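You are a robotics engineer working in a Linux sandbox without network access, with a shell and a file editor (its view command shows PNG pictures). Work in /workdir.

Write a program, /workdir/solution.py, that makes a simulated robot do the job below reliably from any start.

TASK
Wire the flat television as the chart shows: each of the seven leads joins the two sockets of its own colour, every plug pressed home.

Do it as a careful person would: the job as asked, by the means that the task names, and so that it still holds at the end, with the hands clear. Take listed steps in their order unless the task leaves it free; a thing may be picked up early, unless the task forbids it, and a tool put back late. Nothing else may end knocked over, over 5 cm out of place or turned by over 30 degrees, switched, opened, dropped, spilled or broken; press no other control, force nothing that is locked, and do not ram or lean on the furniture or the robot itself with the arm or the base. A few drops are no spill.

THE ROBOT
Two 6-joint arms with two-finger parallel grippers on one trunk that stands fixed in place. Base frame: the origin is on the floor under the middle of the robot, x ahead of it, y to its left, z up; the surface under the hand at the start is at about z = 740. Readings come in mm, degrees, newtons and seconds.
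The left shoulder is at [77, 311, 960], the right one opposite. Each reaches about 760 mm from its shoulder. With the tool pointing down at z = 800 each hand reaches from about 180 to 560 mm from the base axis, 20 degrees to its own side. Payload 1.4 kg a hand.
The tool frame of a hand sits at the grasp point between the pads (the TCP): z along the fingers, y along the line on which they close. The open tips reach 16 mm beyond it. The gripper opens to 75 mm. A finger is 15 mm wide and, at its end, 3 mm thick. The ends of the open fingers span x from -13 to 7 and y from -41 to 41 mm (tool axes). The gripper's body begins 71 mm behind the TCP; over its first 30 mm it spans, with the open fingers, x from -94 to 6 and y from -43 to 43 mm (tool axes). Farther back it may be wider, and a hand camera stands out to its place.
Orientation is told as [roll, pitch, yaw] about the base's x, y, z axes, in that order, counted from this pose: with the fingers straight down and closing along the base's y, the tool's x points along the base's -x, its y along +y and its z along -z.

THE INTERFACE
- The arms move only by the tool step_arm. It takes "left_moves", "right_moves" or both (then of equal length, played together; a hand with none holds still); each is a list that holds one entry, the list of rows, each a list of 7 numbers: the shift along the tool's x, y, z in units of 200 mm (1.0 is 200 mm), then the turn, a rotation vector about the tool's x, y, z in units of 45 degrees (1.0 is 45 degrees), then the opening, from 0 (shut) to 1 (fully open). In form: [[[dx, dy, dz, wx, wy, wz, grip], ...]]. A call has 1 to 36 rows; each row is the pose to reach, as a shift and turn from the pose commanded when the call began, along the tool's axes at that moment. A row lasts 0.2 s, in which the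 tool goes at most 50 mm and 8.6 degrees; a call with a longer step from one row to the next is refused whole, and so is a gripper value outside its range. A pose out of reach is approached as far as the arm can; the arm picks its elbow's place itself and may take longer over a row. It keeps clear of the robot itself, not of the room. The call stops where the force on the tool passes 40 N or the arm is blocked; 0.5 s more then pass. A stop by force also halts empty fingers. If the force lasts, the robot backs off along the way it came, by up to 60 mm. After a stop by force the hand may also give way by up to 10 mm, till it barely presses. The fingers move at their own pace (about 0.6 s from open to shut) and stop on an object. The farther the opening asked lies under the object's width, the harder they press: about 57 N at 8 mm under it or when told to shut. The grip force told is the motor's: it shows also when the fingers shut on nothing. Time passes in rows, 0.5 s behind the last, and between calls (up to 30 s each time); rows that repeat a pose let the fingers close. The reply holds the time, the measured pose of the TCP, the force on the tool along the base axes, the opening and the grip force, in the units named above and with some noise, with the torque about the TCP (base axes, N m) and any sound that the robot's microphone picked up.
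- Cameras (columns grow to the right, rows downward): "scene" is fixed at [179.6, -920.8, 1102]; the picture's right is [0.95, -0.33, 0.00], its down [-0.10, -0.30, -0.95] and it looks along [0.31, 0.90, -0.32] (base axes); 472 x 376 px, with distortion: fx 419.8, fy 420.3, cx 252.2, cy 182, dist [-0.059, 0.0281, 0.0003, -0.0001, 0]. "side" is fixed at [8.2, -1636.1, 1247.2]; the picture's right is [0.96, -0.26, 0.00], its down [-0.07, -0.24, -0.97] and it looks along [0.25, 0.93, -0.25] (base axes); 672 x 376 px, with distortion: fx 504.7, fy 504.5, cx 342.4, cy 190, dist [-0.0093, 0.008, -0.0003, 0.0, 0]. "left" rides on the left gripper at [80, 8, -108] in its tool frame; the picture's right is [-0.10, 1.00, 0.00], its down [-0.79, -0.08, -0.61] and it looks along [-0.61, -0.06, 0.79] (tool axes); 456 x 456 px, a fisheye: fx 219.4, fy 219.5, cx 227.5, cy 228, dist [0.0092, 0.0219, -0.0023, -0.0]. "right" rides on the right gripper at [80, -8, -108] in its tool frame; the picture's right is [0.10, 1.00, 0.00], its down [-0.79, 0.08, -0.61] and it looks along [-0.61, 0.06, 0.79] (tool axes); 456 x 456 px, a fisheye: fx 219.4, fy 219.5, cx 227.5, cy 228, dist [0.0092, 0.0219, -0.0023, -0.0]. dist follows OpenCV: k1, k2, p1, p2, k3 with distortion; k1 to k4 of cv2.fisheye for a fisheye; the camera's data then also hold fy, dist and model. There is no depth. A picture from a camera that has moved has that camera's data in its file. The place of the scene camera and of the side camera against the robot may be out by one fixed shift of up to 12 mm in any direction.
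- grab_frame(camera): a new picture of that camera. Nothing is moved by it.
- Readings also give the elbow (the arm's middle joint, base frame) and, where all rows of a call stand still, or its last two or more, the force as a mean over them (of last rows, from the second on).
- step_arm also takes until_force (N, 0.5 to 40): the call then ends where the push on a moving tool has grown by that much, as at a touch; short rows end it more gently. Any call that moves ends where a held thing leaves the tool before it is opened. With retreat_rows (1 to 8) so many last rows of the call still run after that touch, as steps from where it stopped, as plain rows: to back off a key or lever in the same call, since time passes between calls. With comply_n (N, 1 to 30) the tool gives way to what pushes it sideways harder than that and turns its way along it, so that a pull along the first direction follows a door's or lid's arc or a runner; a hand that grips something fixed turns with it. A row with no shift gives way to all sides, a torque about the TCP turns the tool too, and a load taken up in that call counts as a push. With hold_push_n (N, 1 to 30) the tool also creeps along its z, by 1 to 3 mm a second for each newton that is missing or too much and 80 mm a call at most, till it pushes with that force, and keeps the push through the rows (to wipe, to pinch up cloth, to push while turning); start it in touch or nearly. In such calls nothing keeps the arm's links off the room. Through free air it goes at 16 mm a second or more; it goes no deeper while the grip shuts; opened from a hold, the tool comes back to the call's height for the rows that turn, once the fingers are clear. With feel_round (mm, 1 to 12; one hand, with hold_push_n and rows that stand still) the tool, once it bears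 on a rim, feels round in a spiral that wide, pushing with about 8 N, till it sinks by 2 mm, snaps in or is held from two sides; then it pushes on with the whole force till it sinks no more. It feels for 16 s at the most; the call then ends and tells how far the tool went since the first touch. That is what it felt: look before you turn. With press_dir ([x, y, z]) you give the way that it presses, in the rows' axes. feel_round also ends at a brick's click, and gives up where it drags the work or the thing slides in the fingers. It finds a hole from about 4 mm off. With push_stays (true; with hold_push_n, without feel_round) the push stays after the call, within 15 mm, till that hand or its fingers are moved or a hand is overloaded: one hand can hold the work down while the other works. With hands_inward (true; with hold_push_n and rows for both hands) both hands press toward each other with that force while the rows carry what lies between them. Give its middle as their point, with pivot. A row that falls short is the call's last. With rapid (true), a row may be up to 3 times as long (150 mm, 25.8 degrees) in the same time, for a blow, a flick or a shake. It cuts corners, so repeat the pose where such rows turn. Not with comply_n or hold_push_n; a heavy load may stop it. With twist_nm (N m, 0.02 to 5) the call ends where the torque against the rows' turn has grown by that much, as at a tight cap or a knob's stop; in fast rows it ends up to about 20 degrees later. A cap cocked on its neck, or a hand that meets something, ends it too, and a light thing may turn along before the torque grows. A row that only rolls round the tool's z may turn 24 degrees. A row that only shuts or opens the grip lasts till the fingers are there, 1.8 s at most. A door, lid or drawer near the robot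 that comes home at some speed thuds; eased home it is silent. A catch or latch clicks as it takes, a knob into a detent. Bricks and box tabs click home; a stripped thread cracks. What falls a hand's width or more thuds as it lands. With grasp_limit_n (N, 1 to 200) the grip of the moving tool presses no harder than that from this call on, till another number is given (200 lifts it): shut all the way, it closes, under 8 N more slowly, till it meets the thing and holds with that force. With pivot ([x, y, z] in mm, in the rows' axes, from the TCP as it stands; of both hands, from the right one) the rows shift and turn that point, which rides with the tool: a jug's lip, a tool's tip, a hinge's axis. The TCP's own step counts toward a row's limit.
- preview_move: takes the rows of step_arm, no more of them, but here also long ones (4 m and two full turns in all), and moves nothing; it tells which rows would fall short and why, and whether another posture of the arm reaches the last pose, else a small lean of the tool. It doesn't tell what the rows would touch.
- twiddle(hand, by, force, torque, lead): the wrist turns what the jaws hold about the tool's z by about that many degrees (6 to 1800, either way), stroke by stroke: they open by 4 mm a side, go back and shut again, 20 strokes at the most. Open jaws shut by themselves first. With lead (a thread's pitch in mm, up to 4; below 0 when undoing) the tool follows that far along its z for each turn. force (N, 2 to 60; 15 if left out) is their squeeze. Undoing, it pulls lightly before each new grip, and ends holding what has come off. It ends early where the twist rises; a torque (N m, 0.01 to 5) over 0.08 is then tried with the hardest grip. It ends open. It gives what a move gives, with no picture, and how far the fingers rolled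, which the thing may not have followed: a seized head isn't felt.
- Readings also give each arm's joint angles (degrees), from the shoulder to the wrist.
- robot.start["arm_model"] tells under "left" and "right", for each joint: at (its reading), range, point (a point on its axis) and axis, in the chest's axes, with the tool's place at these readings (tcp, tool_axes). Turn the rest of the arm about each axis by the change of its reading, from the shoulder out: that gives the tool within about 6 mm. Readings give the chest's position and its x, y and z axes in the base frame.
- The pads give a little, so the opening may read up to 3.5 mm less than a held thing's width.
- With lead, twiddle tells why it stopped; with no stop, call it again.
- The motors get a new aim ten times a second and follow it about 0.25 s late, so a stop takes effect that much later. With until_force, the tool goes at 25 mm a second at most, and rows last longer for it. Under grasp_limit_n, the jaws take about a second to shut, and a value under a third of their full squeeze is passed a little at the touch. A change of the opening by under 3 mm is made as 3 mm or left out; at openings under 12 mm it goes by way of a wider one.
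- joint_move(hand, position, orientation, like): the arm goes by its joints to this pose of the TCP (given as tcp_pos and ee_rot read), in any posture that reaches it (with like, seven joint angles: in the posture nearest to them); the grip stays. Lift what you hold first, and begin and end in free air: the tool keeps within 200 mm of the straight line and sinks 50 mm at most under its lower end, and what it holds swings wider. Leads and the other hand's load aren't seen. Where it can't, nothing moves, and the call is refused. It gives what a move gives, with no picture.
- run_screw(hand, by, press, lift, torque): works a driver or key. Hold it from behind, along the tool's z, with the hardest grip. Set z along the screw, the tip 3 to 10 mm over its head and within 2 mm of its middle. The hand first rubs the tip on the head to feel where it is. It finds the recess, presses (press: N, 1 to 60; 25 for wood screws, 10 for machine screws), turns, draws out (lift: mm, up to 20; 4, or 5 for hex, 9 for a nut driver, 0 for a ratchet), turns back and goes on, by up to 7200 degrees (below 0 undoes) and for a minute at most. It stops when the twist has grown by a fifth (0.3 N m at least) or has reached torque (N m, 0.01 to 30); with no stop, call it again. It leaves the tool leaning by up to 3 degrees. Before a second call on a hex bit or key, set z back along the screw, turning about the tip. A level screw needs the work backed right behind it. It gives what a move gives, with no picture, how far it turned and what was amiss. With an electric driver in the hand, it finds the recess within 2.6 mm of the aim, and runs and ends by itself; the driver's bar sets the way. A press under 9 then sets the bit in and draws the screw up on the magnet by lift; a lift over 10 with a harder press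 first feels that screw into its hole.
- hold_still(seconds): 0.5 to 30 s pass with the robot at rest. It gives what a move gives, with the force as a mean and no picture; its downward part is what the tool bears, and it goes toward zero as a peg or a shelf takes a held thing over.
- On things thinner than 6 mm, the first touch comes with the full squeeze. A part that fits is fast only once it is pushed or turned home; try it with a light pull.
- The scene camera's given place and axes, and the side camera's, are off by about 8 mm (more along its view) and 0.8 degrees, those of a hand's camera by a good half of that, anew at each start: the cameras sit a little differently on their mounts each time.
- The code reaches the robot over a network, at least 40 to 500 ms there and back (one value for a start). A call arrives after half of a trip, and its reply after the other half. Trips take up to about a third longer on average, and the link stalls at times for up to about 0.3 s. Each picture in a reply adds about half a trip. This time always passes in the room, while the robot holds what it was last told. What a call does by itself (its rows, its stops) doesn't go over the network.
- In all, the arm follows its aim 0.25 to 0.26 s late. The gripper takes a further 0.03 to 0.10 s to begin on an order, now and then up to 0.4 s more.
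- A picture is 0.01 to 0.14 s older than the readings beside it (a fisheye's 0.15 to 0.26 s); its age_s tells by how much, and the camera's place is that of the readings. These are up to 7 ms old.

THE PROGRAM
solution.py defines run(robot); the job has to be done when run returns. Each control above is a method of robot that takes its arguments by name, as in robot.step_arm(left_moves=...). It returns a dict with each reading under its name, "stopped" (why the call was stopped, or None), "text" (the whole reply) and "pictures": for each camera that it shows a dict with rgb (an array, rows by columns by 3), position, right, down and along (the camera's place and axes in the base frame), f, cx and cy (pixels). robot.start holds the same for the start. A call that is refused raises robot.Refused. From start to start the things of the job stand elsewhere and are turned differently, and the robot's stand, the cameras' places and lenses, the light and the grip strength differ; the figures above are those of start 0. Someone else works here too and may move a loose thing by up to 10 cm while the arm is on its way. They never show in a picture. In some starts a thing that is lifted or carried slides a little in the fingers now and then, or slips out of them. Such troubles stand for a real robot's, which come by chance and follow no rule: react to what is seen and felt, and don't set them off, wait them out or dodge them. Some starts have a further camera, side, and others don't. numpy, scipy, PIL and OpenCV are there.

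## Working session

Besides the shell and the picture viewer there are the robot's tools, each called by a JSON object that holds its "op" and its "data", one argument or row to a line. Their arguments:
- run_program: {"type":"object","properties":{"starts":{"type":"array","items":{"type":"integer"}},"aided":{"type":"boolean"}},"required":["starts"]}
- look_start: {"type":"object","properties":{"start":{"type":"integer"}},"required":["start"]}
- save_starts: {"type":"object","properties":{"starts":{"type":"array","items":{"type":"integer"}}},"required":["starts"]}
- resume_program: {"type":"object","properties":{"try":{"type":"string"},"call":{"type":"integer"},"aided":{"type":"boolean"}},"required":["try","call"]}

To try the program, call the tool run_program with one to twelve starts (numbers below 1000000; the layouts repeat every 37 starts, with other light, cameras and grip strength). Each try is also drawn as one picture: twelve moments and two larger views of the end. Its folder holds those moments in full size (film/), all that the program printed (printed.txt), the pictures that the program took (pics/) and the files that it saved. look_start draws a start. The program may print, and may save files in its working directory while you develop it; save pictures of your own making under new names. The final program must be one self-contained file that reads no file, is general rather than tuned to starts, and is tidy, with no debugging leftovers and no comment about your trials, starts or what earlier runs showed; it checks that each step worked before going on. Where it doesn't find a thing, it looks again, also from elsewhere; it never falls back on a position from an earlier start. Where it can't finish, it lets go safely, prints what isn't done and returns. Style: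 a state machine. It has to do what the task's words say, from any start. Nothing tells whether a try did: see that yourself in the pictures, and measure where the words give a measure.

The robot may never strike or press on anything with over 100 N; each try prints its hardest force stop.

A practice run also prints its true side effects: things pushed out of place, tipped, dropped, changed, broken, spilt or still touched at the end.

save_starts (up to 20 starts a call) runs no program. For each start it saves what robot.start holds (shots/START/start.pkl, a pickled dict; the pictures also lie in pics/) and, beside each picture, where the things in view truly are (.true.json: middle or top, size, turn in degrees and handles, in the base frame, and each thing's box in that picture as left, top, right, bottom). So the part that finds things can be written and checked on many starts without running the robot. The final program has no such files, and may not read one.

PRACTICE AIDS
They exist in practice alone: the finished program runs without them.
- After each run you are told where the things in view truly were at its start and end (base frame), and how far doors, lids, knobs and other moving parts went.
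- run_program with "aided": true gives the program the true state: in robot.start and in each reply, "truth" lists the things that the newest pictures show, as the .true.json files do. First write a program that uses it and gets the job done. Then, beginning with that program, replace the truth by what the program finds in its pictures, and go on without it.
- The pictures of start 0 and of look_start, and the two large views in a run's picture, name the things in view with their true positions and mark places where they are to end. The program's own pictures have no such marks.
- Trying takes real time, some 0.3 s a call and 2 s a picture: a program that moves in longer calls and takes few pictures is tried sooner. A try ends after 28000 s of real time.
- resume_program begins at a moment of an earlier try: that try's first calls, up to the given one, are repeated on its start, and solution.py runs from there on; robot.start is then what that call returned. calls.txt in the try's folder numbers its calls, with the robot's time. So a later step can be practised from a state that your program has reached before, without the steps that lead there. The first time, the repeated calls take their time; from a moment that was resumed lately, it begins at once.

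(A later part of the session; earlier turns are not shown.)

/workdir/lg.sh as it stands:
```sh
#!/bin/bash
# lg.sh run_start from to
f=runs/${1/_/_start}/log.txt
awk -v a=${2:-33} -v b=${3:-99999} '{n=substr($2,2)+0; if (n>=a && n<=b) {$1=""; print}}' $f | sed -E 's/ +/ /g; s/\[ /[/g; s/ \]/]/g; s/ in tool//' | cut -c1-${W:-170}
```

```bash
cd /workdir; cat dev/hook.py dev/x3.py dev/x2.py dev/lv.py; cat runs/023_start*/trials.txt | cut -c1-400
```

```text
# ---- development hooks
import pickle, time, traceback
np.set_printoptions(precision=1, suppress=True, linewidth=200)
LOGF = open('log.txt', 'w'); LOOKS = []; J = [None]; NCALL = [0]
def log(*a):
    t = J[0].arms.reading['time_s'] if J[0] else 0
    print(f'{t:6.1f} #{NCALL[0]}', *a, file=LOGF, flush=True)
class Proxy:
    def __init__(s, r): s.r = r; s.start = r.start; s.Refused = r.Refused; s.truth = r.start.get('truth')
    def __getattr__(s, n):
        def f(**k):
            rep = getattr(s.r, n)(**k); NCALL[0] += 1
            if rep.get('truth'): s.truth = rep['truth']
            odd = [l for l in rep['text'].split('\n') if l and not l.startswith(('time_s', 'left_', 'right_', 'chest', 'left joints allow', 'right joints allow', 'head pan'))]
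            if odd and n != 'grab_frame': log('   TEXT', n, odd)
            return rep
        return f
_look = Arms.look
def look(s, h):
    v = _look(s, h); p = dict(s.picture); p['rgb'] = cv2.imencode('.png', p['rgb'])[1]
    v.rec = dict(n=NCALL[0], h=h, pic=p, tool=v.tool, mount=s.mount[h], gap=v.gap, bal=s.balance[h], fits=[], truth=s.robot.truth, state=STATE[0], colour=J[0].colour, tv=J[0].room.tv)
    LOOKS.append(v.rec); return v
Arms.look = look
_fp = find_plug
def find_plug(view, colour, prior, spread):
    pose, f = _fp(view, colour, prior, spread); view.rec['fits'].append(('plug', colour, prior, np.array(spread), pose, f))
    T = [np.array(t['centre']) for t in view.rec['truth'] or [] if t['name'] == colour + ' plug']
    c = put(pose, [(0, 0, 3.5)])[0]
    log('   plug', view.rec['h'][0], f'{f:.2f}', 'in tool', place(inv(view.tool) @ pose), round(Hold(inv(view.tool) @ pose).tilt), round(Hold(inv(view.tool) @ pose).roll), 'd', untwist(inv(prior) @ pose), 'err', min((c - t for t in T), key=norm) if T else '')
    return pose, f
_fl = find_lead
def find_lead(view, colour, *a, **k):
    p, sc = _fl(view, colour, *a, **k); view.rec['fits'].append(('lead', colour, p, sc))
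    if sc > .4: log('   lead', colour, round(sc, 2), p[0], p[-1])
    return p, sc
_ft = find_tv
def find_tv(view, *a):
    p, f = _ft(view, *a); view.rec['fits'].append(('tv', p, f)); log('   tv', round(f, 2), untwist(p)); return p, f
_op = optimise
def optimise(cost, centre, *a):
    t = time.process_time(); x, c = _op(cost, centre, *a)
    if c > .15 or len(x) in (5, 6): log('   opt', len(x), round(c, 2), x if len(x) < 7 else '', round(time.process_time() - t, 1))
    return x, c
STATE = ['']
def wrap(cls, name, after=None, state=False):
    f = getattr(cls, name)
    def g(s, *a, **k):
        if state: STATE[0] = name; log(name.upper(), s.colour)
        try: r = f(s, *a, **k)
        except Setback as e:
            if state: log('SETBACK', e)
            raise
        if after: after(s, r, *a)
        return r
    g.__name__ = name; setattr(cls, name, g)
for n in ('survey', 'fetch', 'hand_over', 'take_hanging', 'take_stub', 'seat', 'unplug', 'recover', 'finish', 'inspect'):
    if hasattr(Job, n): wrap(Job, n, state=True)
def true_plug(j, near):
    T = [t for t in j.arms.robot.truth or [] if t['name'] == j.colour + ' plug']
    return min(T, key=lambda t: norm(np.array(t['centre']) - near)) if T else None
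def _sight(s, r, b):
    LOOKS[-1]['fits'].append(('tv', s.seen_tv, 1)); LOOKS[-1]['berth'] = (b.hand, b.colour, b.index, b.yaw, b.hold.tilt)
    pl = s.arms.tool(b.hand) @ s.holds[b.hand].plug
    p = inv(b.mouth(s.seen_tv)) @ pl @ inv(inv(b.mouth(s.seen_tv)) @ frame(b.seated(s.seen_tv)[:3, :3]))
    t = true_plug(s, place(pl))
    log('  tip', r[0], 'h %.1f' % r[1], 'rot', untwist(p)[3:], *(('true', b.mouth(s.seen_tv)[:3, :3].T @ (t['centre'] + 13.5 * pl[:3, 2] - place(b.mouth(s.seen_tv))), t['yaw'], t['tilt']) if t else ()))
wrap(Job, 'sight', _sight)
wrap(Job, 'press', lambda s, r, b: log(' PRESS', b.key, b.yaw, r, s.arms.heard))
wrap(Arms, 'grip', lambda s, r, h, o: log('  grip', h, o, 'gap', s.gap(h), 'z', place(s.tool(h))))
def _push(s, r, h, pose, point, force, rows):
    j = J[0]; t = ''
    if STATE[0] == 'seat': t = put(inv(j.berth().mouth(j.seen_tv)) @ s.tool(h) @ j.holds[h].plug, [PLUG_TIP * Z])[0]
    log('  push', force, 'F', np.array(s.reading[h + '_force']), 'fk', t)
wrap(Arms, 'push', _push)
wrap(Arms, 'close_in', lambda s, r, h, pose, away: log('   close', inverse(h, pose)[0] - s.joints(h), 'sag', s.sag[h]) if STATE[0] in ('x', 'seat') else 0)
def devrun(robot, main):
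    t = time.process_time(); J[0] = Job(Proxy(robot))
    try: main(J[0])
    except Exception: traceback.print_exc(limit=-3); log(traceback.format_exc())
    pickle.dump(LOOKS, open('L.pkl', 'wb'))
    print('seated', len(J[0].room.seated), 'cpu', round(time.process_time() - t))
LAYOUTS = {0: [('blu', 357, 267), ('blu', 600, 248), ('bro', 500, -335), ('bro', 706, -254), ('ora', 306, 286), ('ora', 524, 391), ('red', 470, -473), ('red', 712, -388), ('yel', 410, 295), ('yel', 666, 287)], 1: [('blu', 308, 380), ('blu', 533, 285), ('bro', 353, -213), ('bro', 565, -275), ('ora', 354, 487), ('ora', 595, 489), ('red', 315, -370), ('red', 570, -340), ('yel', 194, 406), ('yel', 450, 393)], 2: [('blu', 271, 285), ('blu', 514, 280), ('bro', 195, -192), ('bro', 387, -302), ('ora', 304, 448), ('ora', 534, 521), ('red', 299, -326), ('red', 546, -392), ('yel', 200, 376), ('yel', 455, 357)], 3: [('blu', 180, 354), ('blu', 423, 362), ('bro', 206, -185), ('bro', 423, -224), ('ora', 198, 542), ('ora', 440, 535), ('red', 380, -278), ('red', 636, -276), ('yel', 210, 389), ('yel', 466, 374)], 4: [('blu', 384, 263), ('blu', 627, 252), ('bro', 384, -377), ('bro', 604, -354), ('ora', 297, 327), ('ora', 518, 424), ('red', 472, -375), ('red', 728, -390), ('yel', 380, 311), ('yel', 637, 297)], 5: [('blu', 202, 419), ('blu', 440, 364), ('bro', 307, -204), ('bro', 524, -246), ('ora', 201, 559), ('ora', 439, 517), ('red', 192, -275), ('red', 446, -244), ('yel', 306, 376), ('yel', 560, 370)], 6: [('blu', 231, 300), ('blu', 474, 318), ('bro', 389, -269), ('bro', 572, -145), ('ora', 201, 378), ('ora', 425, 468), ('red', 300, -302), ('red', 536, -399), ('yel', 298, 335), ('yel', 551, 376)], 7: [('blu', 256, 404), ('blu', 497, 367), ('bro', 309, -254), ('bro', 528, -283), ('ora', 401, 548), ('ora', 641, 518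), ('red', 241, -363), ('red', 496, -333), ('yel', 227, 456), ('yel', 480, 414)], 8: [('blu', 275, 352), ('blu', 518, 356), ('bro', 281, -154), ('bro', 469, -271), ('ora', 391, 533), ('ora', 629, 491), ('red', 339, -317), ('red', 589, -264), ('yel', 342, 315), ('yel', 583, 402)], 9: [('blu', 332, 345), ('blu', 573, 311), ('bro', 526, -340), ('bro', 712, -221), ('ora', 329, 491), ('ora', 570, 465), ('red', 372, -355), ('red', 627, -383), ('yel', 337, 389), ('yel', 592, 359)], 10: [('blu', 414, 292), ('blu', 657, 276), ('bro', 296, -233), ('bro', 509, -287), ('ora', 480, 440), ('ora', 719, 406), ('red', 377, -330), ('red', 629, -283), ('yel', 281, 304), ('yel', 535, 335)], 11: [('blu', 393, 267), ('blu', 636, 271), ('bro', 461, -334), ('bro', 674, -274), ('ora', 448, 325), ('ora', 688, 292), ('red', 429, -430), ('red', 663, -326), ('yel', 293, 312), ('yel', 536, 234)], 12: [('blu', 435, 329), ('blu', 653, 427), ('bro', 429, -265), ('bro', 650, -257), ('ora', 281, 400), ('ora', 521, 427), ('red', 340, -361), ('red', 596, -367), ('yel', 409, 400), ('yel', 653, 322)], 13: [('blu', 302, 396), ('blu', 544, 368), ('bro', 296, -231), ('bro', 514, -193), ('ora', 398, 607), ('ora', 609, 489), ('red', 444, -226), ('red', 671, -343), ('yel', 422, 421), ('yel', 678, 420)], 14: [('blu', 285, 349), ('blu', 528, 340), ('bro', 266, -243), ('bro', 486, -221), ('ora', 405, 438), ('ora', 645, 438), ('red', 405, -327), ('red', 657, -370), ('yel', 396, 358), ('yel', 541, 525)], 15: [('blu', 458, 318), ('blu', 697, 270), ('bro', 383, -230), ('bro', 581, -322), ('ora', 405, 431), ('ora', 644, 464), ('red', 405, -310), ('red', 659, -339), ('yel', 524, 370), ('yel', 766, 285)], 16: [('blu', 190, 387), ('blu', 433, 401), ('bro', 243, -229), ('bro', 462, -203), ('ora', 219, 618), ('ora', 443, 526),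 ('red', 382, -272), ('red', 637, -289), ('yel', 367, 428), ('yel', 604, 527)], 17: [('blu', 404, 246), ('blu', 647, 239), ('bro', 306, -314), ('bro', 520, -370), ('ora', 305, 344), ('ora', 544, 315), ('red', 396, -350), ('red', 644, -411), ('yel', 424, 295), ('yel', 658, 193)], 18: [('blu', 368, 380), ('blu', 611, 364), ('bro', 281, -149), ('bro', 493, -158), ('ora', 193, 547), ('ora', 434, 533), ('red', 327, -268), ('red', 572, -340), ('yel', 204, 389), ('yel', 447, 472)], 19: [('blu', 339, 286), ('blu', 581, 314), ('bro', 448, -288), ('bro', 668, -269), ('ora', 324, 432), ('ora', 559, 488), ('red', 320, -308), ('red', 576, -287), ('yel', 338, 341), ('yel', 576, 436)]}
def layout(robot):
    mine = {(t['name'][:3], int(t['centre'][0]), int(t['centre'][1])) for t in robot.start.get('truth') or []}
    return max(LAYOUTS, key=lambda k: len(mine & set(LAYOUTS[k])))
CASES = {2: ('red', 'left', False), 6: ('blue', 'right', False), 17: ('orange', 'left', True), 9: ('yellow', 'right', True)}
def trial(j, b, aim, lean, side, N):
    global LEAN, SIDE_LEAN
    LEAN, SIDE_LEAN = lean, side
    arms, hand = j.arms, b.hand
    j.line_up(b, aim); first = j.last; out = []
    axes = b.mouth(j.seen_tv)[:3, :3]; grasp = j.holds[hand].plug @ shift(0, 0, PLUG_TIP)
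    def lean_on(force, rows=3, drop=0, up=False, tag=''):
        tip = shift(0, 0, -drop) @ arms.tool(hand) @ grasp
        if up: tip = frame(b.seated(j.seen_tv)[:3, :3], place(tip))
        arms.push(hand, tip @ inv(grasp), place(tip), axes @ force, rows)
        t, h = j.sight(b); out.append(f'{tag}{t[1]:.1f}/{h:.1f}/{true_plug(j, place(tip))["centre"][2] - 793:.0f}'); return t, h
    tip, h = lean_on([0, 0, -N], drop=first[0][2] - 1); f = 0.35 * N; last = None
    for _ in range(6):
        y = tip[1]
        if abs(y) < 0.5: break
        if last is not None: f += -0.4 if y * last < 0 else 0.6 * (abs(y - last) < 0.6)
        tip, h = lean_on([0, -np.sign(y) * f, -N], tag=f'y{f:.1f}:'); last = y
    for fx in (0.6, 0.9, 1.2):
        tip, h = lean_on([fx * N + 1, -np.clip(tip[1], -1.5, 1.5), -N - fx], tag='X:')
        if h > 1.5: break
    x = tip[0]
    if h < 1.5: tip, h = lean_on([4, 0, -11], 6, up=True, tag='U:')
    print(b.key[0][:3] + str(b.key[1]), b.yaw, f'S{side} N{N} |', ' '.join(f'{v:.1f}' for v in first[0]), '|', ' '.join(out), f'| x {x:.1f} {tip[0]:.1f}', 'snap' * ('snap' in arms.heard), file=open('trials.txt', 'a'))
    t = arms.tool(hand); arms.push(hand, t, place(t @ grasp), 0 * Z, 2)
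    t = arms.tool(hand); arms.glide(hand, shift(0, 0, 14) @ t, shift(0, 0, 35) @ t, step=8)
    arms.push(hand, shift(0, 0, 35) @ t, place(t), 0 * Z, 1) if 0 else 0
wrap(Job, 'sight', lambda s, r, b: setattr(s, 'last', r))
def main(j):
    j.survey(); rng = np.random.default_rng(int(abs(j.room.tv[0, 3]) * 100))
    colour, hand, wide = CASES[layout(j.arms.robot)]
    berths = [Berth(hand, c, i, yaw, FLAT_TILT) for c in SOCKETS for i in (0, 1) for yaw in ((0,) if wide else (-90, 90))]
    berths = [b for b in berths if b.cost(j.room) < 0.4]; rng.shuffle(berths)
    j.plan = [(Berth(hand, colour, 0, berths[0].yaw, FLAT_TILT), Berth(hand, colour, 1, 90, FLAT_TILT))]
    state = j.decide
    while state != j.seat and j.setbacks < 5:
        try: state = state()
        except Setback as e: print(e); j.holds = {h: v for h, v in j.holds.items() if j.arms.gap(h) > .6}; j.setbacks += 1; state = j.decide
    STATE[0] = 'x'
    for n in range(12):
        b = berths[n % len(berths)]; j.seen_tv = j.room.tv
        j.travel({hand: j.tool_for(b, 35 * Z, 12, 5), OTHER[hand]: j.plan_escort(b)}); j.sight(b)
        trial(j, b, np.array([-4., 0, 0]), *((12, 5), (12, 0))[n % 2], (4, 4, 6, 6)[n % 4])
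def run(robot): devrun(robot, main)
_po = plan_order
def plan_order(room, nearer):
    p = _po(room, {c: h for c, h in nearer.items() if c not in ('green', 'white')})[:3]; log([(b.hand, b.key, b.yaw, b.steep) for x in p for b in x], J[0].arms.offset); return p
def run(robot):
    devrun(robot, lambda j: j.run())
from u import *
def looks(run): return pickle.load(open(glob.glob(f'/workdir/runs/{run}')[0]+'/L.pkl','rb'))
def mkview(r):
    p=dict(r['pic']); p['rgb']=cv2.imdecode(p['rgb'],1); return View(p,r['tool'],r['mount'],r['gap'],r['bal'])
def show(r,rad=45,sc=4,gain=150,draw=True):
    v=mkview(r); pts=[]; c=None; t=f"#{r['n']} {r['h'][0]} {r['state']}"
    for f in r['fits']:
        if f[0]=='plug':
            _,col,prior,spread,pose,fo=f; P=PLUGS[col].outline(v,pose)[0]; pts.append((v.project(put(pose,P)),(0,0,255) if not pts else (255,0,255))); c=v.project(put(pose,[(0,0,3)]))[0]; t+=f' {fo:.2f}'
        if f[0]=='tv':
            P=TV_SHARP.outline(v,f[1])[0]; pts.append((v.project(put(f[1],P)),(255,255,0)))
        if f[0]=='lead' and f[2] is not None and f[3]>.4: pts.append((v.project(f[2]),(0,0,255)))
    if c is None or rad>200: c=(228,228); sc=rad*sc/228; rad=228
    return label(crop(v,c,rad,sc,pts if draw else [],gain),t)
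if __name__=='__main__':
    ims=[]; rad=float(os.environ.get('R',45)); sc=float(os.environ.get('S',340))/2/rad
    for a in sys.argv[1:]:
        run,ns=a.split(':'); L=looks(run.replace('_','_start'))
        for n in ns.split(','):
            lo,hi=(n.split('-')*2)[:2]
            ims+=[show(r,rad,sc,draw=not os.environ.get('RAW')) for r in L if int(lo)<=r['n']<=int(hi)]
    sheet(ims,int(os.environ.get('N',4)))
whi0 -90 S5 N4 | -5.1 -0.1 2.9 | -0.0/-3.0/1 X:-0.3/-2.0/1 X:0.5/4.5/4 | x 2.6 2.6 
gre0 -90 S0 N4 | -3.8 -0.8 2.5 | -2.2/-3.2/0 y1.4:-1.9/-3.7/0 y2.0:-1.8/-3.7/0 y2.6:0.7/-4.0/0 y2.2:1.0/-4.0/0 y2.8:0.8/-4.1/0 y3.4:-0.1/-4.1/0 X:-3.4/-2.6/0 X:4.2/5.5/4 | x 4.4 4.4 
yel0 -90 S5 N6 | -3.4 -0.1 4.6 | -1.6/-3.8/0 y2.1:-1.5/-3.6/0 y2.7:-1.5/-3.7/0 y3.3:-1.3/-3.5/0 y3.9:0.7/-3.4/0 y3.5:0.7/-3.5/0 y4.1:0.7/-3.5/0 X:-1.1/-1.8/-1 X:-0.1/-0.4/-1 X:-0.2/0.1/-1 U:-0.7/-1.3/-2 | x 4.0 3.7 
whi1 -90 S0 N6 | -3.8 0.7 3.0 | -1.4/-3.0/0 y2.1:-1.4/-2.9/0 y2.7:-1.6/-3.0/0 y3.3:0.0/-3.2/0 X:-0.3/-2.2/-1 X:-0.3/-1.0/-2 X:-0.1/-0.7/-2 U:-0.3/-3.4/-4 | x 3.2 4.0 
blu0 -90 S5 N4 | -3.7 0.5 1.7 | -0.4/-2.6/0 X:-0.2/-2.6/-1 X:-0.4/-1.3/-2 X:-0.4/-0.4/-1 U:-0.6/-3.1/-4 | x 3.6 3.7 
bro1 -90 S0 N4 | -3.7 0.2 3.4 | -1.1/-2.9/0 y1.4:-1.0/-3.6/0 y2.0:-0.3/-3.6/0 X:0.8/-1.1/1 X:-6.0/4.6/4 | x 3.5 3.5 
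red0 -90 S5 N6 | -3.8 -0.2 2.5 | -1.0/-2.6/0 y2.1:-0.9/-2.7/0 y2.7:-0.7/-2.7/0 y3.3:0.1/-2.8/0 X:-0.3/-1.3/-2 X:-0.6/-1.0/-2 X:-0.5/-1.0/-2 U:-0.7/-2.9/-4 | x 2.9 3.5 
ora0 -90 S0 N6 | -4.6 0.2 2.8 | -1.1/-3.3/-1 y2.1:-1.2/-3.2/-1 y2.7:-1.1/-3.2/-1 y3.3:-1.0/-3.4/0 y3.9:0.2/-3.1/0 X:-0.7/-2.3/-2 X:-0.5/-1.7/-2 X:-0.6/-1.3/-2 U:-0.5/-2.0/-3 | x 3.1 2.7 
yel1 -90 S5 N4 | -3.7 0.0 4.8 | -0.8/-2.6/0 y1.4:-0.8/-2.7/0 y2.0:-0.7/-2.4/0 y2.6:0.6/-2.9/0 y2.2:0.5/-2.8/0 y2.8:0.5/-2.9/0 y3.4:0.3/-2.9/0 X:-2.4/-1.1/0 X:1.6/6.2/3 | x 9.9 9.9 
gre1 -90 S0 N4 | -3.8 0.3 3.4 | -1.0/-3.3/0 y1.4:-0.9/-3.3/0 y2.0:-0.9/-3.3/0 y2.6:-0.2/-3.3/0 X:0.7/-3.2/0 X:-8.3/1.2/0 X:-4.8/9.4/4 | x 15.7 15.7 
blu1 -90 S5 N6 | -5.3 -0.8 3.2 | -1.8/-2.9/0 y2.1:-1.7/-2.9/0 y2.7:-1.7/-2.9/0 y3.3:-1.4/-3.0/0 y3.9:0.7/-3.2/0 y3.5:0.7/-3.2/0 y4.1:0.3/-3.3/0 X:-0.4/-1.5/-2 X:-0.5/-1.4/-2 X:-0.4/-1.3/-2 U:-0.7/-3.7/-4 | x 2.7 3.5 
ora1 -90 S0 N6 | -3.5 -0.4 4.9 | -1.3/-3.5/0 y2.1:-1.2/-3.4/0 y2.7:-1.0/-3.5/0 y3.3:-0.7/-3.4/0 y3.9:0.8/-3.6/0 y3.5:0.8/-3.6/0 y4.1:-0.1/-3.6/0 X:-1.3/-0.7/0 X:-0.3/0.6/0 X:-0.2/0.6/0 U:-0.5/-0.4/-1 | x 3.8 4.1 
red1 90 S5 N4 | -4.1 0.8 2.2 | 2.8/-2.8/0 y1.4:2.9/-2.8/0 y2.0:2.8/-2.8/0 y2.6:2.7/-2.7/0 y3.2:-3.2/-4.0/0 y2.8:-3.8/-4.0/0 y2.8:-3.9/-4.0/0 X:1.9/-3.3/0 X:2.4/0.8/1 X:0.2/9.6/6 | x 11.9 11.9 
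yel0 90 S0 N4 | -4.2 0.1 5.5 | 1.2/-2.2/2 y1.4:-3.6/-5.7/0 y1.0:1.0/-8.3/-1 y0.6:1.0/-12.0/-2 y1.2:-4.6/-15.5/-4 y0.8:-1.6/-17.9/-5 y0.8:3.1/-20.7/-6 X:-1.6/-17.0/-5 X:5.8/-10.2/-3 X:5.9/-10.5/-3 U:5.5/-10.6/-8 | x -13.2 -13.0 
whi1 90 S5 N6 | -4.0 0.3 3.8 | 2.3/-2.5/0 y2.1:2.2/-2.6/0 y2.7:2.3/-2.8/0 y3.3:1.4/-3.2/0 y3.3:1.3/-3.2/0 y3.9:0.8/-3.4/0 y4.5:-5.1/-4.3/0 X:1.4/-3.1/0 X:1.2/2.6/1 | x 4.7 4.7 
bro0 90 S0 N6 | -3.6 -0.1 5.0 | 1.7/-3.1/0 y2.1:1.5/-3.0/0 y2.7:1.4/-3.0/0 y3.3:1.5/-3.0/0 y3.9:-0.7/-3.3/0 y3.5:-0.6/-3.2/0 y4.1:-0.6/-3.2/0 X:1.6/-2.7/-1 X:0.4/-0.8/-1 X:0.3/0.1/-1 U:0.5/-1.3/-2 | x 3.7 3.9 
blu1 90 S5 N4 | -4.8 -0.9 3.4 | 0.4/-2.9/0 X:0.8/-2.6/0 X:0.4/-0.5/-1 X:0.5/-0.6/-1 U:0.5/-0.0/-2 | x 2.7 4.3 
ora1 90 S0 N4 | -3.6 -0.1 3.1 | 0.7/-3.0/0 y1.4:0.7/-3.0/0 y2.0:0.7/-2.9/0 y2.6:0.7/-3.0/0 y3.2:-0.4/-3.2/0 X:-0.0/-3.0/-1 X:0.8/-1.2/-1 X:0.8/-1.2/-1 U:0.7/-1.8/-2 | x 2.3 4.3 
gre1 90 S5 N6 | -4.9 -0.8 2.5 | 1.6/-3.5/0 y2.1:1.6/-3.6/0 y2.7:1.6/-3.6/0 y3.3:1.5/-3.5/0 y3.9:1.3/-3.6/0 y4.5:-5.6/-4.1/0 y4.1:-5.1/-4.0/0 X:1.5/-3.4/0 X:0.9/4.0/2 | x 6.7 6.7 
whi0 90 S0 N6 | -3.1 0.7 4.0 | 3.4/-3.0/0 y2.1:3.3/-3.0/0 y2.7:3.3/-2.9/0 y3.3:3.1/-3.0/0 y3.9:2.7/-3.0/0 y4.5:-0.9/-3.6/0 y4.1:-1.0/-3.5/0 X:1.7/-3.3/0 X:-2.6/2.4/2 | x 3.3 3.3 
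blu0 90 S5 N4 | -3.9 -0.3 4.1 | 1.6/-3.7/0 y1.4:1.5/-3.6/0 y2.0:1.6/-3.6/0 y2.6:1.5/-3.7/0 y3.2:-3.8/-3.8/0 y2.8:-4.6/-3.9/0 y2.8:-3.7/-4.2/0 X:1.8/-3.2/0 X:0.1/3.0/2 | x 4.1 4.1 
yel1 90 S0 N4 | -4.5 -0.8 3.4 | 0.4/-3.8/0 X:-0.1/-2.8/0 X:3.3/1.3/1 X:-3.6/8.5/4 | x 18.1 18.1 
bro1 90 S5 N6 | -4.0 0.1 4.2 | 1.1/-2.2/0 y2.1:1.2/-2.4/0 y2.7:1.2/-2.3/0 y3.3:1.1/-2.4/0 y3.9:1.1/-2.4/0 y4.5:-1.1/-2.8/0 y4.1:-1.0/-3.2/0 X:1.6/-2.4/0 X:0.5/-0.7/-1 X:0.6/0.3/-1 U:2.5/1.1/-2 | x 3.9 -0.1 
red0 90 S0 N6 | -4.5 -0.4 2.1 | 1.0/-3.1/0 y2.1:0.9/-3.1/0 y2.7:1.0/-3.0/0 y3.3:0.9/-3.1/0 y3.9:-0.5/-3.3/0 y3.5:-0.7/-3.2/0 y4.1:-0.5/-3.3/0 X:1.1/-2.7/-1 X:0.6/-0.8/-1 X:0.6/-0.2/-1 U:0.7/-1.1/-2 | x 3.9 4.3 
yel0 0 S5 N4 | -4.1 0.6 3.4 | -0.0/-2.0/0 X:0.1/-1.8/0 X:0.5/-0.3/1 X:0.4/4.2/4 | x 2.6 2.6 
yel1 0 S0 N4 | -4.3 0.7 4.2 | -0.7/-2.6/0 y1.4:-0.7/-2.5/0 y2.0:-0.7/-2.2/0 y2.6:-0.3/-2.3/0 X:0.4/-2.1/0 X:-0.1/-1.1/0 X:0.9/3.7/3 | x 2.8 2.8 
```

```bash
cd /workdir; ls -la --time-style=full-iso runs/ | tail -22; for d in runs/023_start* runs/022_* runs/021_*; do echo $d $(wc -l < $d/calls.txt) $(ls $d/pics | wc -l) $(tail -1 $d/calls.txt | cut -c1-60) $(tail -1 $d/printed.txt|cut -c1-100); done; ls -la --time-style=full-iso solution.py runs/023_start2 | head -20
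```

```text
drwxr-xr-x  4 agent agent 4096 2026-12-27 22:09:15.207396848 +0000 018_start2
drwxr-xr-x  4 agent agent 4096 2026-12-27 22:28:26.431445405 +0000 019_start0
drwxr-xr-x  4 agent agent 4096 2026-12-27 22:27:58.359444221 +0000 019_start12
drwxr-xr-x  4 agent agent 4096 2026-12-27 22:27:58.595444231 +0000 019_start15
drwxr-xr-x  4 agent agent 4096 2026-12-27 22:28:24.335445317 +0000 019_start17
drwxr-xr-x  4 agent agent 4096 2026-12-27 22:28:03.579444441 +0000 019_start18
drwxr-xr-x  4 agent agent 4096 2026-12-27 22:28:01.431444350 +0000 019_start3
drwxr-xr-x  4 agent agent 4096 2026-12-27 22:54:40.591511800 +0000 020_start17
drwxr-xr-x  4 agent agent 4096 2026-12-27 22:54:53.787512357 +0000 020_start2
drwxr-xr-x  4 agent agent 4096 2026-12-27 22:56:50.499517280 +0000 020_start6
drwxr-xr-x  4 agent agent 4096 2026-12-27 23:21:04.587578611 +0000 021_start17
drwxr-xr-x  4 agent agent 4096 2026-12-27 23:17:59.627570809 +0000 021_start2
drwxr-xr-x  4 agent agent 4096 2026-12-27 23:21:37.943580018 +0000 021_start6
drwxr-xr-x  4 agent agent 4096 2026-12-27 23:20:06.403576157 +0000 021_start9
drwxr-xr-x  4 agent agent 4096 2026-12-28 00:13:27.431711171 +0000 022_start17
drwxr-xr-x  4 agent agent 4096 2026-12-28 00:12:48.407709525 +0000 022_start2
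drwxr-xr-x  4 agent agent 4096 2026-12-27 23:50:33.955653240 +0000 022_start6
drwxr-xr-x  4 agent agent 4096 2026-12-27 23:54:08.719662298 +0000 022_start9
drwxr-xr-x  4 agent agent 4096 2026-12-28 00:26:40.927744639 +0000 023_start17
drwxr-xr-x  4 agent agent 4096 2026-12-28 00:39:11.019776277 +0000 023_start2
drwxr-xr-x  4 agent agent 4096 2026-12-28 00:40:28.635779550 +0000 023_start6
drwxr-xr-x  4 agent agent 4096 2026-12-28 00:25:57.439742805 +0000 023_start9
runs/023_start17 156 134 156 341.2 s grab_frame seated 0 cpu 77
runs/023_start2 348 326 348 570.6 s step_arm seated 0 cpu 68
runs/023_start6 380 358 380 590.2 s step_arm seated 0 cpu 70
runs/023_start9 163 138 163 296.6 s grab_frame seated 0 cpu 53
runs/022_start17 435 408 435 675.9 s step_arm seated 0 cpu 86
runs/022_start2 443 416 443 740.8 s step_arm seated 0 cpu 89
runs/022_start6 67 64 67 159.8 s grab_frame seated 0 cpu 46
runs/022_start9 128 126 128 238.2 s grab_frame seated 0 cpu 62
runs/021_start17 111 100 111 255.9 s grab_frame seated 0 cpu 50
runs/021_start2 60 62 60 150.3 s grab_frame seated 0 cpu 38
runs/021_start6 141 128 141 314.2 s grab_frame seated 1 cpu 70
runs/021_start9 116 100 116 244.7 s step_arm seated 0 cpu 54
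-rw-r--r-- 1 agent agent 94464 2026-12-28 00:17:24.017432537 +0000 solution.py

runs/023_start2:
total 52368
drwxr-xr-x  4 agent agent     4096 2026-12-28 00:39:11.019776277 +0000 .
drwxr-xr-x 44 agent agent     4096 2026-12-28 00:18:19.107723473 +0000 ..
-rw-r--r--  1 agent agent 52181550 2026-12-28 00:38:31.027774590 +0000 L.pkl
-rw-r--r--  1 agent agent     7484 1970-01-01 00:00:00.000000000 +0000 calls.txt
drwxr-xr-x  2 agent agent     4096 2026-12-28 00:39:10.979776275 +0000 film
-rw-r--r--  1 agent agent  1255718 1970-01-01 00:00:00.000000000 +0000 film.png
-rw-r--r--  1 agent agent    40223 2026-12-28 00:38:25.880177451 +0000 log.txt
drwxr-xr-x  2 agent agent    12288 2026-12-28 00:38:21.221826879 +0000 pics
-rw-r--r--  1 agent agent       16 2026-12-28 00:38:31.027774590 +0000 printed.txt
-rw-r--r--  1 agent agent    94464 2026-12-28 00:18:18.578752752 +0000 solution.py
-rw-r--r--  1 agent agent     1999 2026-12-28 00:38:21.384363145 +0000 trials.txt
```

```bash
cd /workdir; ./lg.sh 023_9 33 150 | cut -c1-150
```

```text
 #34 lead yellow 0.99 [575.3 373.5 744.] [325.8 396. 744.]
 #37 lead yellow 0.99 [336.5 396.7 744.] [427.1 390.7 744.]
 #39 push [-0. -0. -4.] F [0. 0. 2.4] fk
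 #40 grip left 0 gap 0.0 z [402.9 394.5 757.6]
 #43 grip left 20 gap 20.0 z [403.9 394.8 775.9]
 #44 SETBACK the cable was missed
 #44 FETCH yellow
 #46 lead yellow 0.99 [573.2 372. 744.] [323.5 397.9 744.]
 #49 lead yellow 0.99 [332.9 396.1 744.] [423.5 390.1 744.]
 #51 push [-0. -0. -4.] F [-1.1 -1.3 2.3] fk
 #52 grip left 0 gap 2.2 z [397.8 393.9 756.1]
 #55 plug l 0.32 [61.4 1. 71.6] 77 71 d [1.2 53.8 11.7 1.8 -6.9 -19.1] err [-13.2 9.9 -5.5]
 #55 TAKE_HANGING yellow
 #55 opt 6 0.09 [-2.4 -7.5 4.3 -1. -21.4 62.7] 0.3
 #56 TEXT step_arm ['heard: thud', 'stopped in row 1 (left hand): the held thing left the tool; the commanded pose is now the measured one']
 #56 SETBACK a move was stopped (stopped in row 1 (left hand): the held thing left the tool; the commanded pose is now the measured one)
 #56 FETCH yellow
 #58 lead yellow 0.97 [407.1 565.6 744.] [537.9 368. 744.]
 #61 lead yellow 0.99 [404.8 565.9 744.] [485.2 523.2 744.]
 #63 push [-0. -0. -4.] F [-4.3 -1.5 4.2] fk
 #64 grip left 0 gap 0.5 z [461. 536.6 754.3]
 #67 grip left 20 gap 19.6 z [460.9 536.2 768.7]
 #68 SETBACK the cable was missed
 #68 FETCH yellow
 #70 lead yellow 0.98 [407.5 564.7 744.] [537. 368. 744.]
 #73 lead yellow 0.99 [406.5 563.7 744.] [487.2 522.1 744.]
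 #75 push [-0. -0. -4.] F [-1.7 -1. 3.8] fk
 #76 grip left 0 gap 1.4 z [451.8 544. 754.9]
 #79 plug l 0.87 [46.1 4. 20.7] 74 69 d [4. 4.6 -1.8 -3.6 9.8 -20.8] err [-16.3 9.1 -2.2]
 #79 TAKE_HANGING yellow
 #79 opt 6 0.12 [-10.2 6.7 12.6 -6.1 -17.2 50.9] 0.3
 #82 plug r 0.84 [-2.9 -11.7 86.1] 46 -62 d [-5.4 -11.5 -4.4 3.2 -4.6 -62.1] err [-5. 9.7 -0.8]
 #84 plug r 0.73 [-10.4 -1.8 59.2] 47 -62 d [1.4 -1.7 -0.4 -1.6 1.2 0.8] err [-5.1 7.6 -0.3]
 #84 opt 6 0.08 [-1.2 2.2 2.9 -1.7 -1.9 14.2] 0.9
 #87 plug r 0.73 [3.8 -1.7 93.6] 49 -1 d [-5.3 -3.4 4.8 -0. -2.8 0.2] err [-5.5 14.8 -4.7]
 #89 plug r 0.92 [-5.7 -4.4 58.6] 53 -1 d [-0.6 3.3 -2.9 -0.1 4.3 -1.9] err [-8.9 14.2 -2.]
 #91 plug r 0.74 [0.9 -1.1 46.] 53 -7 d [0.2 -0.3 0.7 -0.3 1.2 1.6] err [-8.6 13.9 -2.6]
 #93 plug r 0.92 [1.9 -0.1 26.8] 51 -6 d [2.3 0.3 -0.8 0.4 -1.1 1.4] err [-9.1 11.7 -0.8]
 #95 plug r 0.94 [2.8 -1.2 13.8] 58 -4 d [2. -0.6 0.3 -0.9 7.2 2.3] err [-10.8 6.2 -1.]
 #96 grip right 0 gap 15.5 z [307.9 11.9 895.6]
 #97 plug r 0.77 [1.1 0.1 16.8] 60 -1 d [-3.4 0.1 0.1 0. 1.8 -0.8] err [-11. 7.2 -0.4]
 #97 opt 6 0.01 [391.6 -3.3 899.8 -90.8 66.1 -7.7] 0.1
 #99 plug r 0.64 [1. -0. 16.7] 60 -1 d [-0. -0. -0.2 -2.1 -0. -0.6] err [-8. 6.2 -0.7]
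 #99 tip [4.6 18.2 41.8] h 43.2 rot [-1.2 12.2 4.2] true [12.9 12.5 42.4] -1.0 4
 #100 close [-0.2 -0. 0.3 0.4 0.4 0.1] sag [-0.1 -0.2 -0.3 -0.1 0. 0.1]
 #101 plug r 0.69 [1. 0.4 16.7] 60 -1 d [-0. 0.4 -0. -0.6 -0. -0.5] err [-7.6 4.9 -0.4]
 #101 tip [-3.6 5.2 10.] h 9.0 rot [-5.6 11.2 0.9] true [4.2 0.7 10.5] -3.0 7
 #102 close [0. 0.2 0.2 -0.2 0.4 0.2] sag [-0.1 -0.1 -0.2 -0.2 0.3 0.2]
 #103 plug r 0.60 [1. 0.3 16.8] 60 -1 d [-0. 0.3 0. -0.7 -0. -0.5] err [-6.9 4.9 -0.5]
 #103 tip [-3.9 1.6 4.] h 2.8 rot [-4.8 12.1 0.9] true [3.2 -3. 4.5] -4.0 6
 #104 close [-0. -0.1 0.3 -0.3 0.1 0.] sag [-0.1 -0.1 -0.1 -0.4 0.3 0.2]
 #105 plug r 0.72 [1. 0.3 16.8] 60 -1 d [-0. 0.3 -0. -0.3 -0. -0.7] err [-7.8 5.1 -1.2]
 #105 tip [-4.1 0.6 3.4] h 2.2 rot [-5.4 12.1 0.7] true [4. -4.1 4.7] -4.0 6
 #106 push [-0. -0. -4.] F [-1.2 0. 4.2] fk
 #107 plug r 0.77 [0.9 0.2 16.7] 60 0 d [-0. 0.2 -0.1 -0.3 0. 0.] err [-7.8 4.9 -0.9]
 #107 tip [-6.6 -0. 0.1] h -2.0 rot [-5.7 12.7 0.3] true [1.4 -4.6 1.1] -3.0 7
 #108 push [3.3 -0.2 -4.6] F [-2.4 0.3 3.3] fk
 #109 plug r 0.74 [0.9 0.2 16.7] 60 0 d [-0. 0.2 -0. -0.3 0. -0.1] err [-6.9 4.6 -0.4]
 #109 tip [-6.4 0.1 0.2] h -1.8 rot [-5.6 12.7 0.4] true [0.7 -4.2 0.6] -3.0 7
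 #110 push [4.5 -0.3 -5.] F [-2.5 -0.5 1.8] fk
 #111 plug r 0.63 [1. 0.3 16.8] 60 -1 d [-0. 0.3 0.1 -0.3 0. -0.6] err [-7.3 4.7 -0.6]
 #111 tip [-4.1 0.5 1.] h -0.3 rot [-5.1 12.3 0.6] true [3.4 -3.8 1.6] -4.0 6
 #112 push [5.7 -0.8 -5.3] F [-2.8 -0.5 1.6] fk
 #113 plug r 0.70 [1. 0.2 16.8] 60 -1 d [-0. 0.2 0. -1.4 -0. -0.5] err [-7.6 4.7 -0.9]
 #113 tip [2.6 0.4 3.4] h 4.2 rot [-3.3 11.2 -0.2] true [10.5 -3.9 4.3] -4.0 5
 #114 push [0. 0. 0.] F [-0.3 0.8 0.5] fk
 #115 opt 6 0.01 [516.6 9.6 895.9 -74.6 60.3 -14.3] 0.1
 #117 plug r 0.79 [0.9 0.2 16.8] 60 -1 d [-0. 0.2 -0.1 -0.3 -0.1 -1.1] err [-6.6 6.1 -1.1]
 #117 tip [-3.2 0.5 38.3] h 37.4 rot [-5. 10.8 1.2] true [3.7 -5.3 39.4] -3.0 6
 #118 close [-0.3 0.1 -0.1 0.6 0.2 0.1] sag [-0.3 -0.1 -0.1 -0. 0.4 0.3]
 #119 plug r 0.82 [0.8 0. 16.8] 60 -1 d [-0. 0. -0.1 -0.6 -0.1 -0.7] err [-6.8 6.5 -0.6]
 #119 tip [-3. 3.1 11.1] h 10.2 rot [0.3 11.8 0.2] true [4.1 -3.1 11.8] -4.0 2
 #120 close [-0.1 0.1 -0.3 0.4 0.3 0.1] sag [-0.3 0. -0.3 0.2 0.6 0.4]
 #121 plug r 0.89 [1. 0.1 16.9] 60 -1 d [-0. 0.1 0.2 -0.3 -0. -0.8] err [-7.5 6.8 -0.9]
 #121 tip [-4.5 1.4 3.2] h 1.8 rot [0. 11.9 0.4] true [3.3 -5.1 4.1] -4.0 2
 #122 close [-0.1 -0.1 0.3 -0.2 -0. -0.1] sag [-0.4 -0.1 -0.1 0.1 0.5 0.3]
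 #123 plug r 0.75 [0.9 0.1 16.9] 60 0 d [-0. 0.1 -0. -0.3 -0. -0.1] err [-7.6 6.8 -1.7]
 #123 tip [-3.6 1.2 3.3] h 2.2 rot [-0.1 12.1 -0.6] true [4.3 -5.2 5.] -4.0 2
 #124 close [-0.1 0. -0.2 0.6 0.1 0.1] sag [-0.4 -0. -0.2 0.4 0.6 0.4]
 #125 plug r 0.80 [0.8 0. 16.9] 60 0 d [-0. 0. -0.1 -0.6 -0. -0.4] err [-7.7 6.1 -0.5]
 #125 tip [-3.7 1.7 3.4] h 2.3 rot [0.5 11.6 0.6] true [4.3 -4. 3.9] -3.0 2
 #126 close [0.1 0.2 -0. -0.1 0.4 0.2] sag [-0.4 0.1 -0.2 0.4 0.8 0.5]
 #127 plug r 0.78 [0.9 0. 16.9] 59 0 d [-0. 0. 0.1 -0.6 -0. -0.] err [-7.1 6.1 -1.]
 #127 tip [-4.3 0.7 4.2] h 2.9 rot [0.1 12. -0.2] true [3.1 -5.1 5.2] -4.0 2
 #128 push [-0. -0. -4.] F [0.1 0.3 4.3] fk
 #129 plug r 0.85 [0.8 0.2 16.9] 59 0 d [-0. 0.2 -0.1 -0.9 -0. -0.3] err [-7.8 7.1 -1.9]
 #129 tip [-6.6 -0.7 -0.5] h -2.6 rot [-0. 12.5 0.] true [1.6 -7.4 1.4] -4.0 3
 #130 push [0.1 1.4 -4.] F [-1. -0.5 2.7] fk
 #131 plug r 0.88 [0.8 0.2 16.9] 59 0 d [-0. 0.2 0. -0.8 -0. -0.2] err [-8.3 8.6 -1.8]
 #131 tip [-6.5 -0.7 -0.5] h -2.5 rot [0.2 12.1 0.1] true [2.2 -9. 1.4] -4.0 3
 #132 push [0.1 2. -4.] F [-0.2 -0.4 3.1] fk
 #133 plug r 0.83 [0.7 0.2 17.] 59 0 d [-0. 0.2 -0. -0.9 -0. -0.2] err [-8.9 10.4 -1.8]
 #133 tip [-6.4 -0.7 -0.3] h -2.2 rot [0.2 11.9 0.2] true [2.9 -10.6 1.7] -4.0 3
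 #134 push [0.1 2.6 -4.] F [-1.8 -1.9 3.3] fk
 #135 plug r 0.78 [0.7 0.1 17.] 59 0 d [-0. 0.1 0. -0.8 -0. -0.1] err [-9. 10.6 -1.8]
 #135 tip [-6.8 -0.3 -0.2] h -2.3 rot [0.1 12.2 -0.2] true [2.6 -10.6 1.6] -4.0 3
 #136 push [3.4 0.2 -4.6] F [-2.6 0.2 2.4] fk
 #137 plug r 0.78 [0.7 0.1 17.] 59 0 d [-0. 0.1 0. -0.9 -0. -0.3] err [-6.8 6.9 -1.3]
 #137 tip [-4.9 0.4 -0.6] h -2.1 rot [0.5 11.7 0.6] true [2.3 -6.1 0.8] -4.0 3
 #138 push [4.6 -0.6 -4.9] F [-1.8 1.2 2.5] fk
 #139 plug r 0.88 [0.8 0.2 17.1] 59 0 d [-0. 0.2 0.1 -0.5 -0. -0.2] err [-7.1 5.9 -1.2]
 #139 tip [-3.6 -0.1 0.] h -1.1 rot [0. 11.9 -0.1] true [3.8 -5.6 1.3] -4.0 2
 #140 push [5.8 -0.2 -5.2] F [-2.9 0.4 1.7] fk
 #141 plug r 0.75 [0.8 0.1 17.1] 59 -1 d [-0. 0.1 0. -0.2 -0. -0.7] err [-7. 6.7 -0.8]
 #141 tip [2.8 0.9 3.] h 3.7 rot [1. 10.2 0.1] true [10.2 -5.4 3.7] -4.0 1
 #142 push [0. 0. 0.] F [0.5 -0.3 -0.3] fk
 #143 opt 6 0.01 [511.9 120. 904.3 -82.9 55.6 -12.2] 0.1
 #145 plug r 0.57 [0.9 -0.5 17.2] 59 1 d [-0. -0.5 0.2 -2.8 0.1 0.7] err [-7.8 9.1 0.9]
 #145 tip [0.4 -1.5 35.9] h 36.0 rot [-1.5 12.1 -0.3] true [8.7 -10.2 34.9] -3.0 5
 #146 close [0.2 0.2 -0.2 -0.5 -0.6 -0.6] sag [-0.3 0.2 -0.3 0.1 0.4 0.1]
 #147 plug r 0.85 [0.9 0.2 17.2] 59 0 d [-0. 0.2 -0. -0.4 -0. -0.4] err [-8.1 7.3 0.1]
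 #147 tip [-4.2 -5.1 9.2] h 7.9 rot [-7.5 12. 0.6] true [4.2 -12. 9.1] -2.0 8
 #148 close [0.1 -0. 0.2 -0.3 -0.3 -0.1] sag [-0.2 0.2 -0.2 -0.1 0.2 0.]
 #149 plug r 0.75 [0.8 0.2 17.2] 59 0 d [-0. 0.2 -0.1 -0.4 -0. -0.4] err [-7.8 7.3 -0.1]
 #149 tip [-3.2 -1.3 3.8] h 2.8 rot [-5.2 12. 0.3] true [5. -8.3 3.9] -3.0 6
 #150 close [0. -0. -0.1 0. -0.1 0.1] sag [-0.2 0.2 -0.3 -0.1 0.2 0.1]
```

```bash
cd /workdir; ls -la --time-style=full-iso runs/023_start2/pics | head -8; ls runs | cut -d_ -f1 | uniq -c | tr '\n' ' '; python - <<'E'
import os,glob,numpy as np
for r in ['023_start2','023_start6','023_start17','022_start2']:
    calls=[l.split() for l in open(f'runs/{r}/calls.txt')]
    fs=sorted(glob.glob(f'runs/{r}/pics/*.png'))
    t=np.array([os.path.getmtime(f) for f in fs]); 
    print(r,calls[:3],os.path.basename(fs[5]))
    print(np.round(np.diff(t)).astype(int).tolist())
E
```

```text
total 52496
drwxr-xr-x 2 agent agent  12288 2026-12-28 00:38:21.221826879 +0000 .
drwxr-xr-x 4 agent agent   4096 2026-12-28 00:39:11.019776277 +0000 ..
-rw-r--r-- 1 agent agent    271 1970-01-01 00:00:00.000000000 +0000 000_left.json
-rw-r--r-- 1 agent agent 314766 1970-01-01 00:00:00.000000000 +0000 000_left.png
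-rw-r--r-- 1 agent agent    268 1970-01-01 00:00:00.000000000 +0000 000_right.json
-rw-r--r-- 1 agent agent 302128 1970-01-01 00:00:00.000000000 +0000 000_right.png
-rw-r--r-- 1 agent agent    275 1970-01-01 00:00:00.000000000 +0000 000_scene.json
      1 002       1 003       1 004       1 005       1 006       4 007       1 008       1 009       1 010       2 011       1 012       1 013       1 014       1 015       1 016       1 017       1 018       6 019       3 020       4 021       4 022       4 023 023_start2 [['1', '1.3', 's', 'joint_move'], ['2', '3.0', 's', 'joint_move'], ['3', '4.0', 's', 'step_arm']] 007_right.png
[0, 0, 0, 0, 0, 0, 0, 0, 0, 0, 0, 0, 0, 0, 0, 0, 0, 0, 0, 0, 0, 0, 0, 0, 0, 0, 0, 0, 0, 0, 0, 0, 0, 0, 0, 0, 0, 0, 0, 0, 0, 0, 0, 0, 0, 0, 0, 0, 0, 0, 0, 0, 0, 0, 0, 0, 0, 0, 0, 0, 0, 0, 0, 0, 0, 0, 0, 0, 0, 0, 0, 0, 0, 0, 0, 0, 0, 0, 0, 0, 0, 0, 0, 0, 0, 0, 0, 0, 0, 0, 0, 0, 0, 0, 0, 0, 0, 0, 0, 0, 0, 0, 0, 0, 0, 0, 0, 0, 0, 0, 0, 0, 0, 0, 0, 0, 0, 0, 0, 0, 0, 0, 0, 0, 0, 0, 0, 0, 0, 0, 0, 0, 0, 0, 0, 0, 0, 0, 0, 0, 0, 0, 0, 0, 0, 0, 0, 0, 0, 0, 0, 0, 0, 0, 0, 0, 0, 0, 0, 0, 0, 0]
023_start6 [['1', '1.5', 's', 'joint_move'], ['2', '3.1', 's', 'joint_move'], ['3', '4.0', 's', 'step_arm']] 007_right.png
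[0, 0, 0, 0, 0, 0, 0, 0, 0, 0, 0, 0, 0, 0, 0, 0, 0, 0, 0, 0, 0, 0, 0, 0, 0, 0, 0, 0, 0, 0, 0, 0, 0, 0, 0, 0, 0, 0, 0, 0, 0, 0, 0, 0, 0, 0, 0, 0, 0, 0, 0, 0, 0, 0, 0, 0, 0, 0, 0, 0, 0, 0, 0, 0, 0, 0, 0, 0, 0, 0, 0, 0, 0, 0, 0, 0, 0, 0, 0, 0, 0, 0, 0, 0, 0, 0, 0, 0, 0, 0, 0, 0, 0, 0, 0, 0, 0, 0, 0, 0, 0, 0, 0, 0, 0, 0, 0, 0, 0, 0, 0, 0, 0, 0, 0, 0, 0, 0, 0, 0, 0, 0, 0, 0, 0, 0, 0, 0, 0, 0, 0, 0, 0, 0, 0, 0, 0, 0, 0, 0, 0, 0, 0, 0, 0, 0, 0, 0, 0, 0, 0, 0, 0, 0, 0, 0, 0, 0, 0, 0, 0, 0, 0, 0, 0, 0, 0, 0, 0, 0, 0, 0, 0, 0, 0, 0, 0, 0]
023_start17 [['1', '1.1', 's', 'joint_move'], ['2', '2.7', 's', 'joint_move'], ['3', '3.7', 's', 'step_arm']] 007_right.png
[0, 0, 0, 0, 0, 0, 0, 0, 0, 0, 0, 0, 0, 0, 0, 0, 0, 0, 0, 0, 0, 0, 0, 0, 0, 0, 0, 0, 0, 0, 0, 0, 0, 0, 0, 0, 0, 0, 0, 0, 0, 0, 0, 0, 0, 0, 0, 0, 0, 0, 0, 0, 0, 0, 0, 0, 0, 0, 0, 0, 0, 0, 0, 0, 0, 0]
022_start2 [['1', '1.3', 's', 'joint_move'], ['2', '3.0', 's', 'joint_move'], ['3', '4.0', 's', 'step_arm']] 007_right.png
[0, 0, 0, 0, 0, 0, 0, 0, 0, 0, 0, 0, 0, 0, 0, 0, 0, 0, 0, 0, 0, 0, 0, 0, 0, 0, 0, 0, 0, 0, 0, 0, 0, 0, 0, 0, 0, 0, 0, 0, 0, 0, 0, 0, 0, 0, 0, 0, 0, 0, 0, 0, 0, 0, 0, 0, 0, 0, 0, 0, 0, 0, 0, 0, 0, 0, 0, 0, 0, 0, 0, 0, 0, 0, 0, 0, 0, 0, 0, 0, 0, 0, 0, 0, 0, 0, 0, 0, 0, 0, 0, 0, 0, 0, 0, 0, 0, 0, 0, 0, 0, 0, 0, 0, 0, 0, 0, 0, 0, 0, 0, 0, 0, 0, 0, 0, 0, 0, 0, 0, 0, 0, 0, 0, 0, 0, 0, 0, 0, 0, 0, 0, 0, 0, 0, 0, 0, 0, 0, 0, 0, 0, 0, 0, 0, 0, 0, 0, 0, 0, 0, 0, 0, 0, 0, 0, 0, 0, 0, 0, 0, 0, 0, 0, 0, 0, 0, 0, 0, 0, 0, 0, 0, 0, 0, 0, 0, 0, 0, 0, 0, 0, 0, 0, 0, 0, 0, 0, 0, 0, 0, 0, 0, 0, 0, 0, 0, 0, 0, 0, 0, 0, 0, 0, 0, 0, 0]
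```

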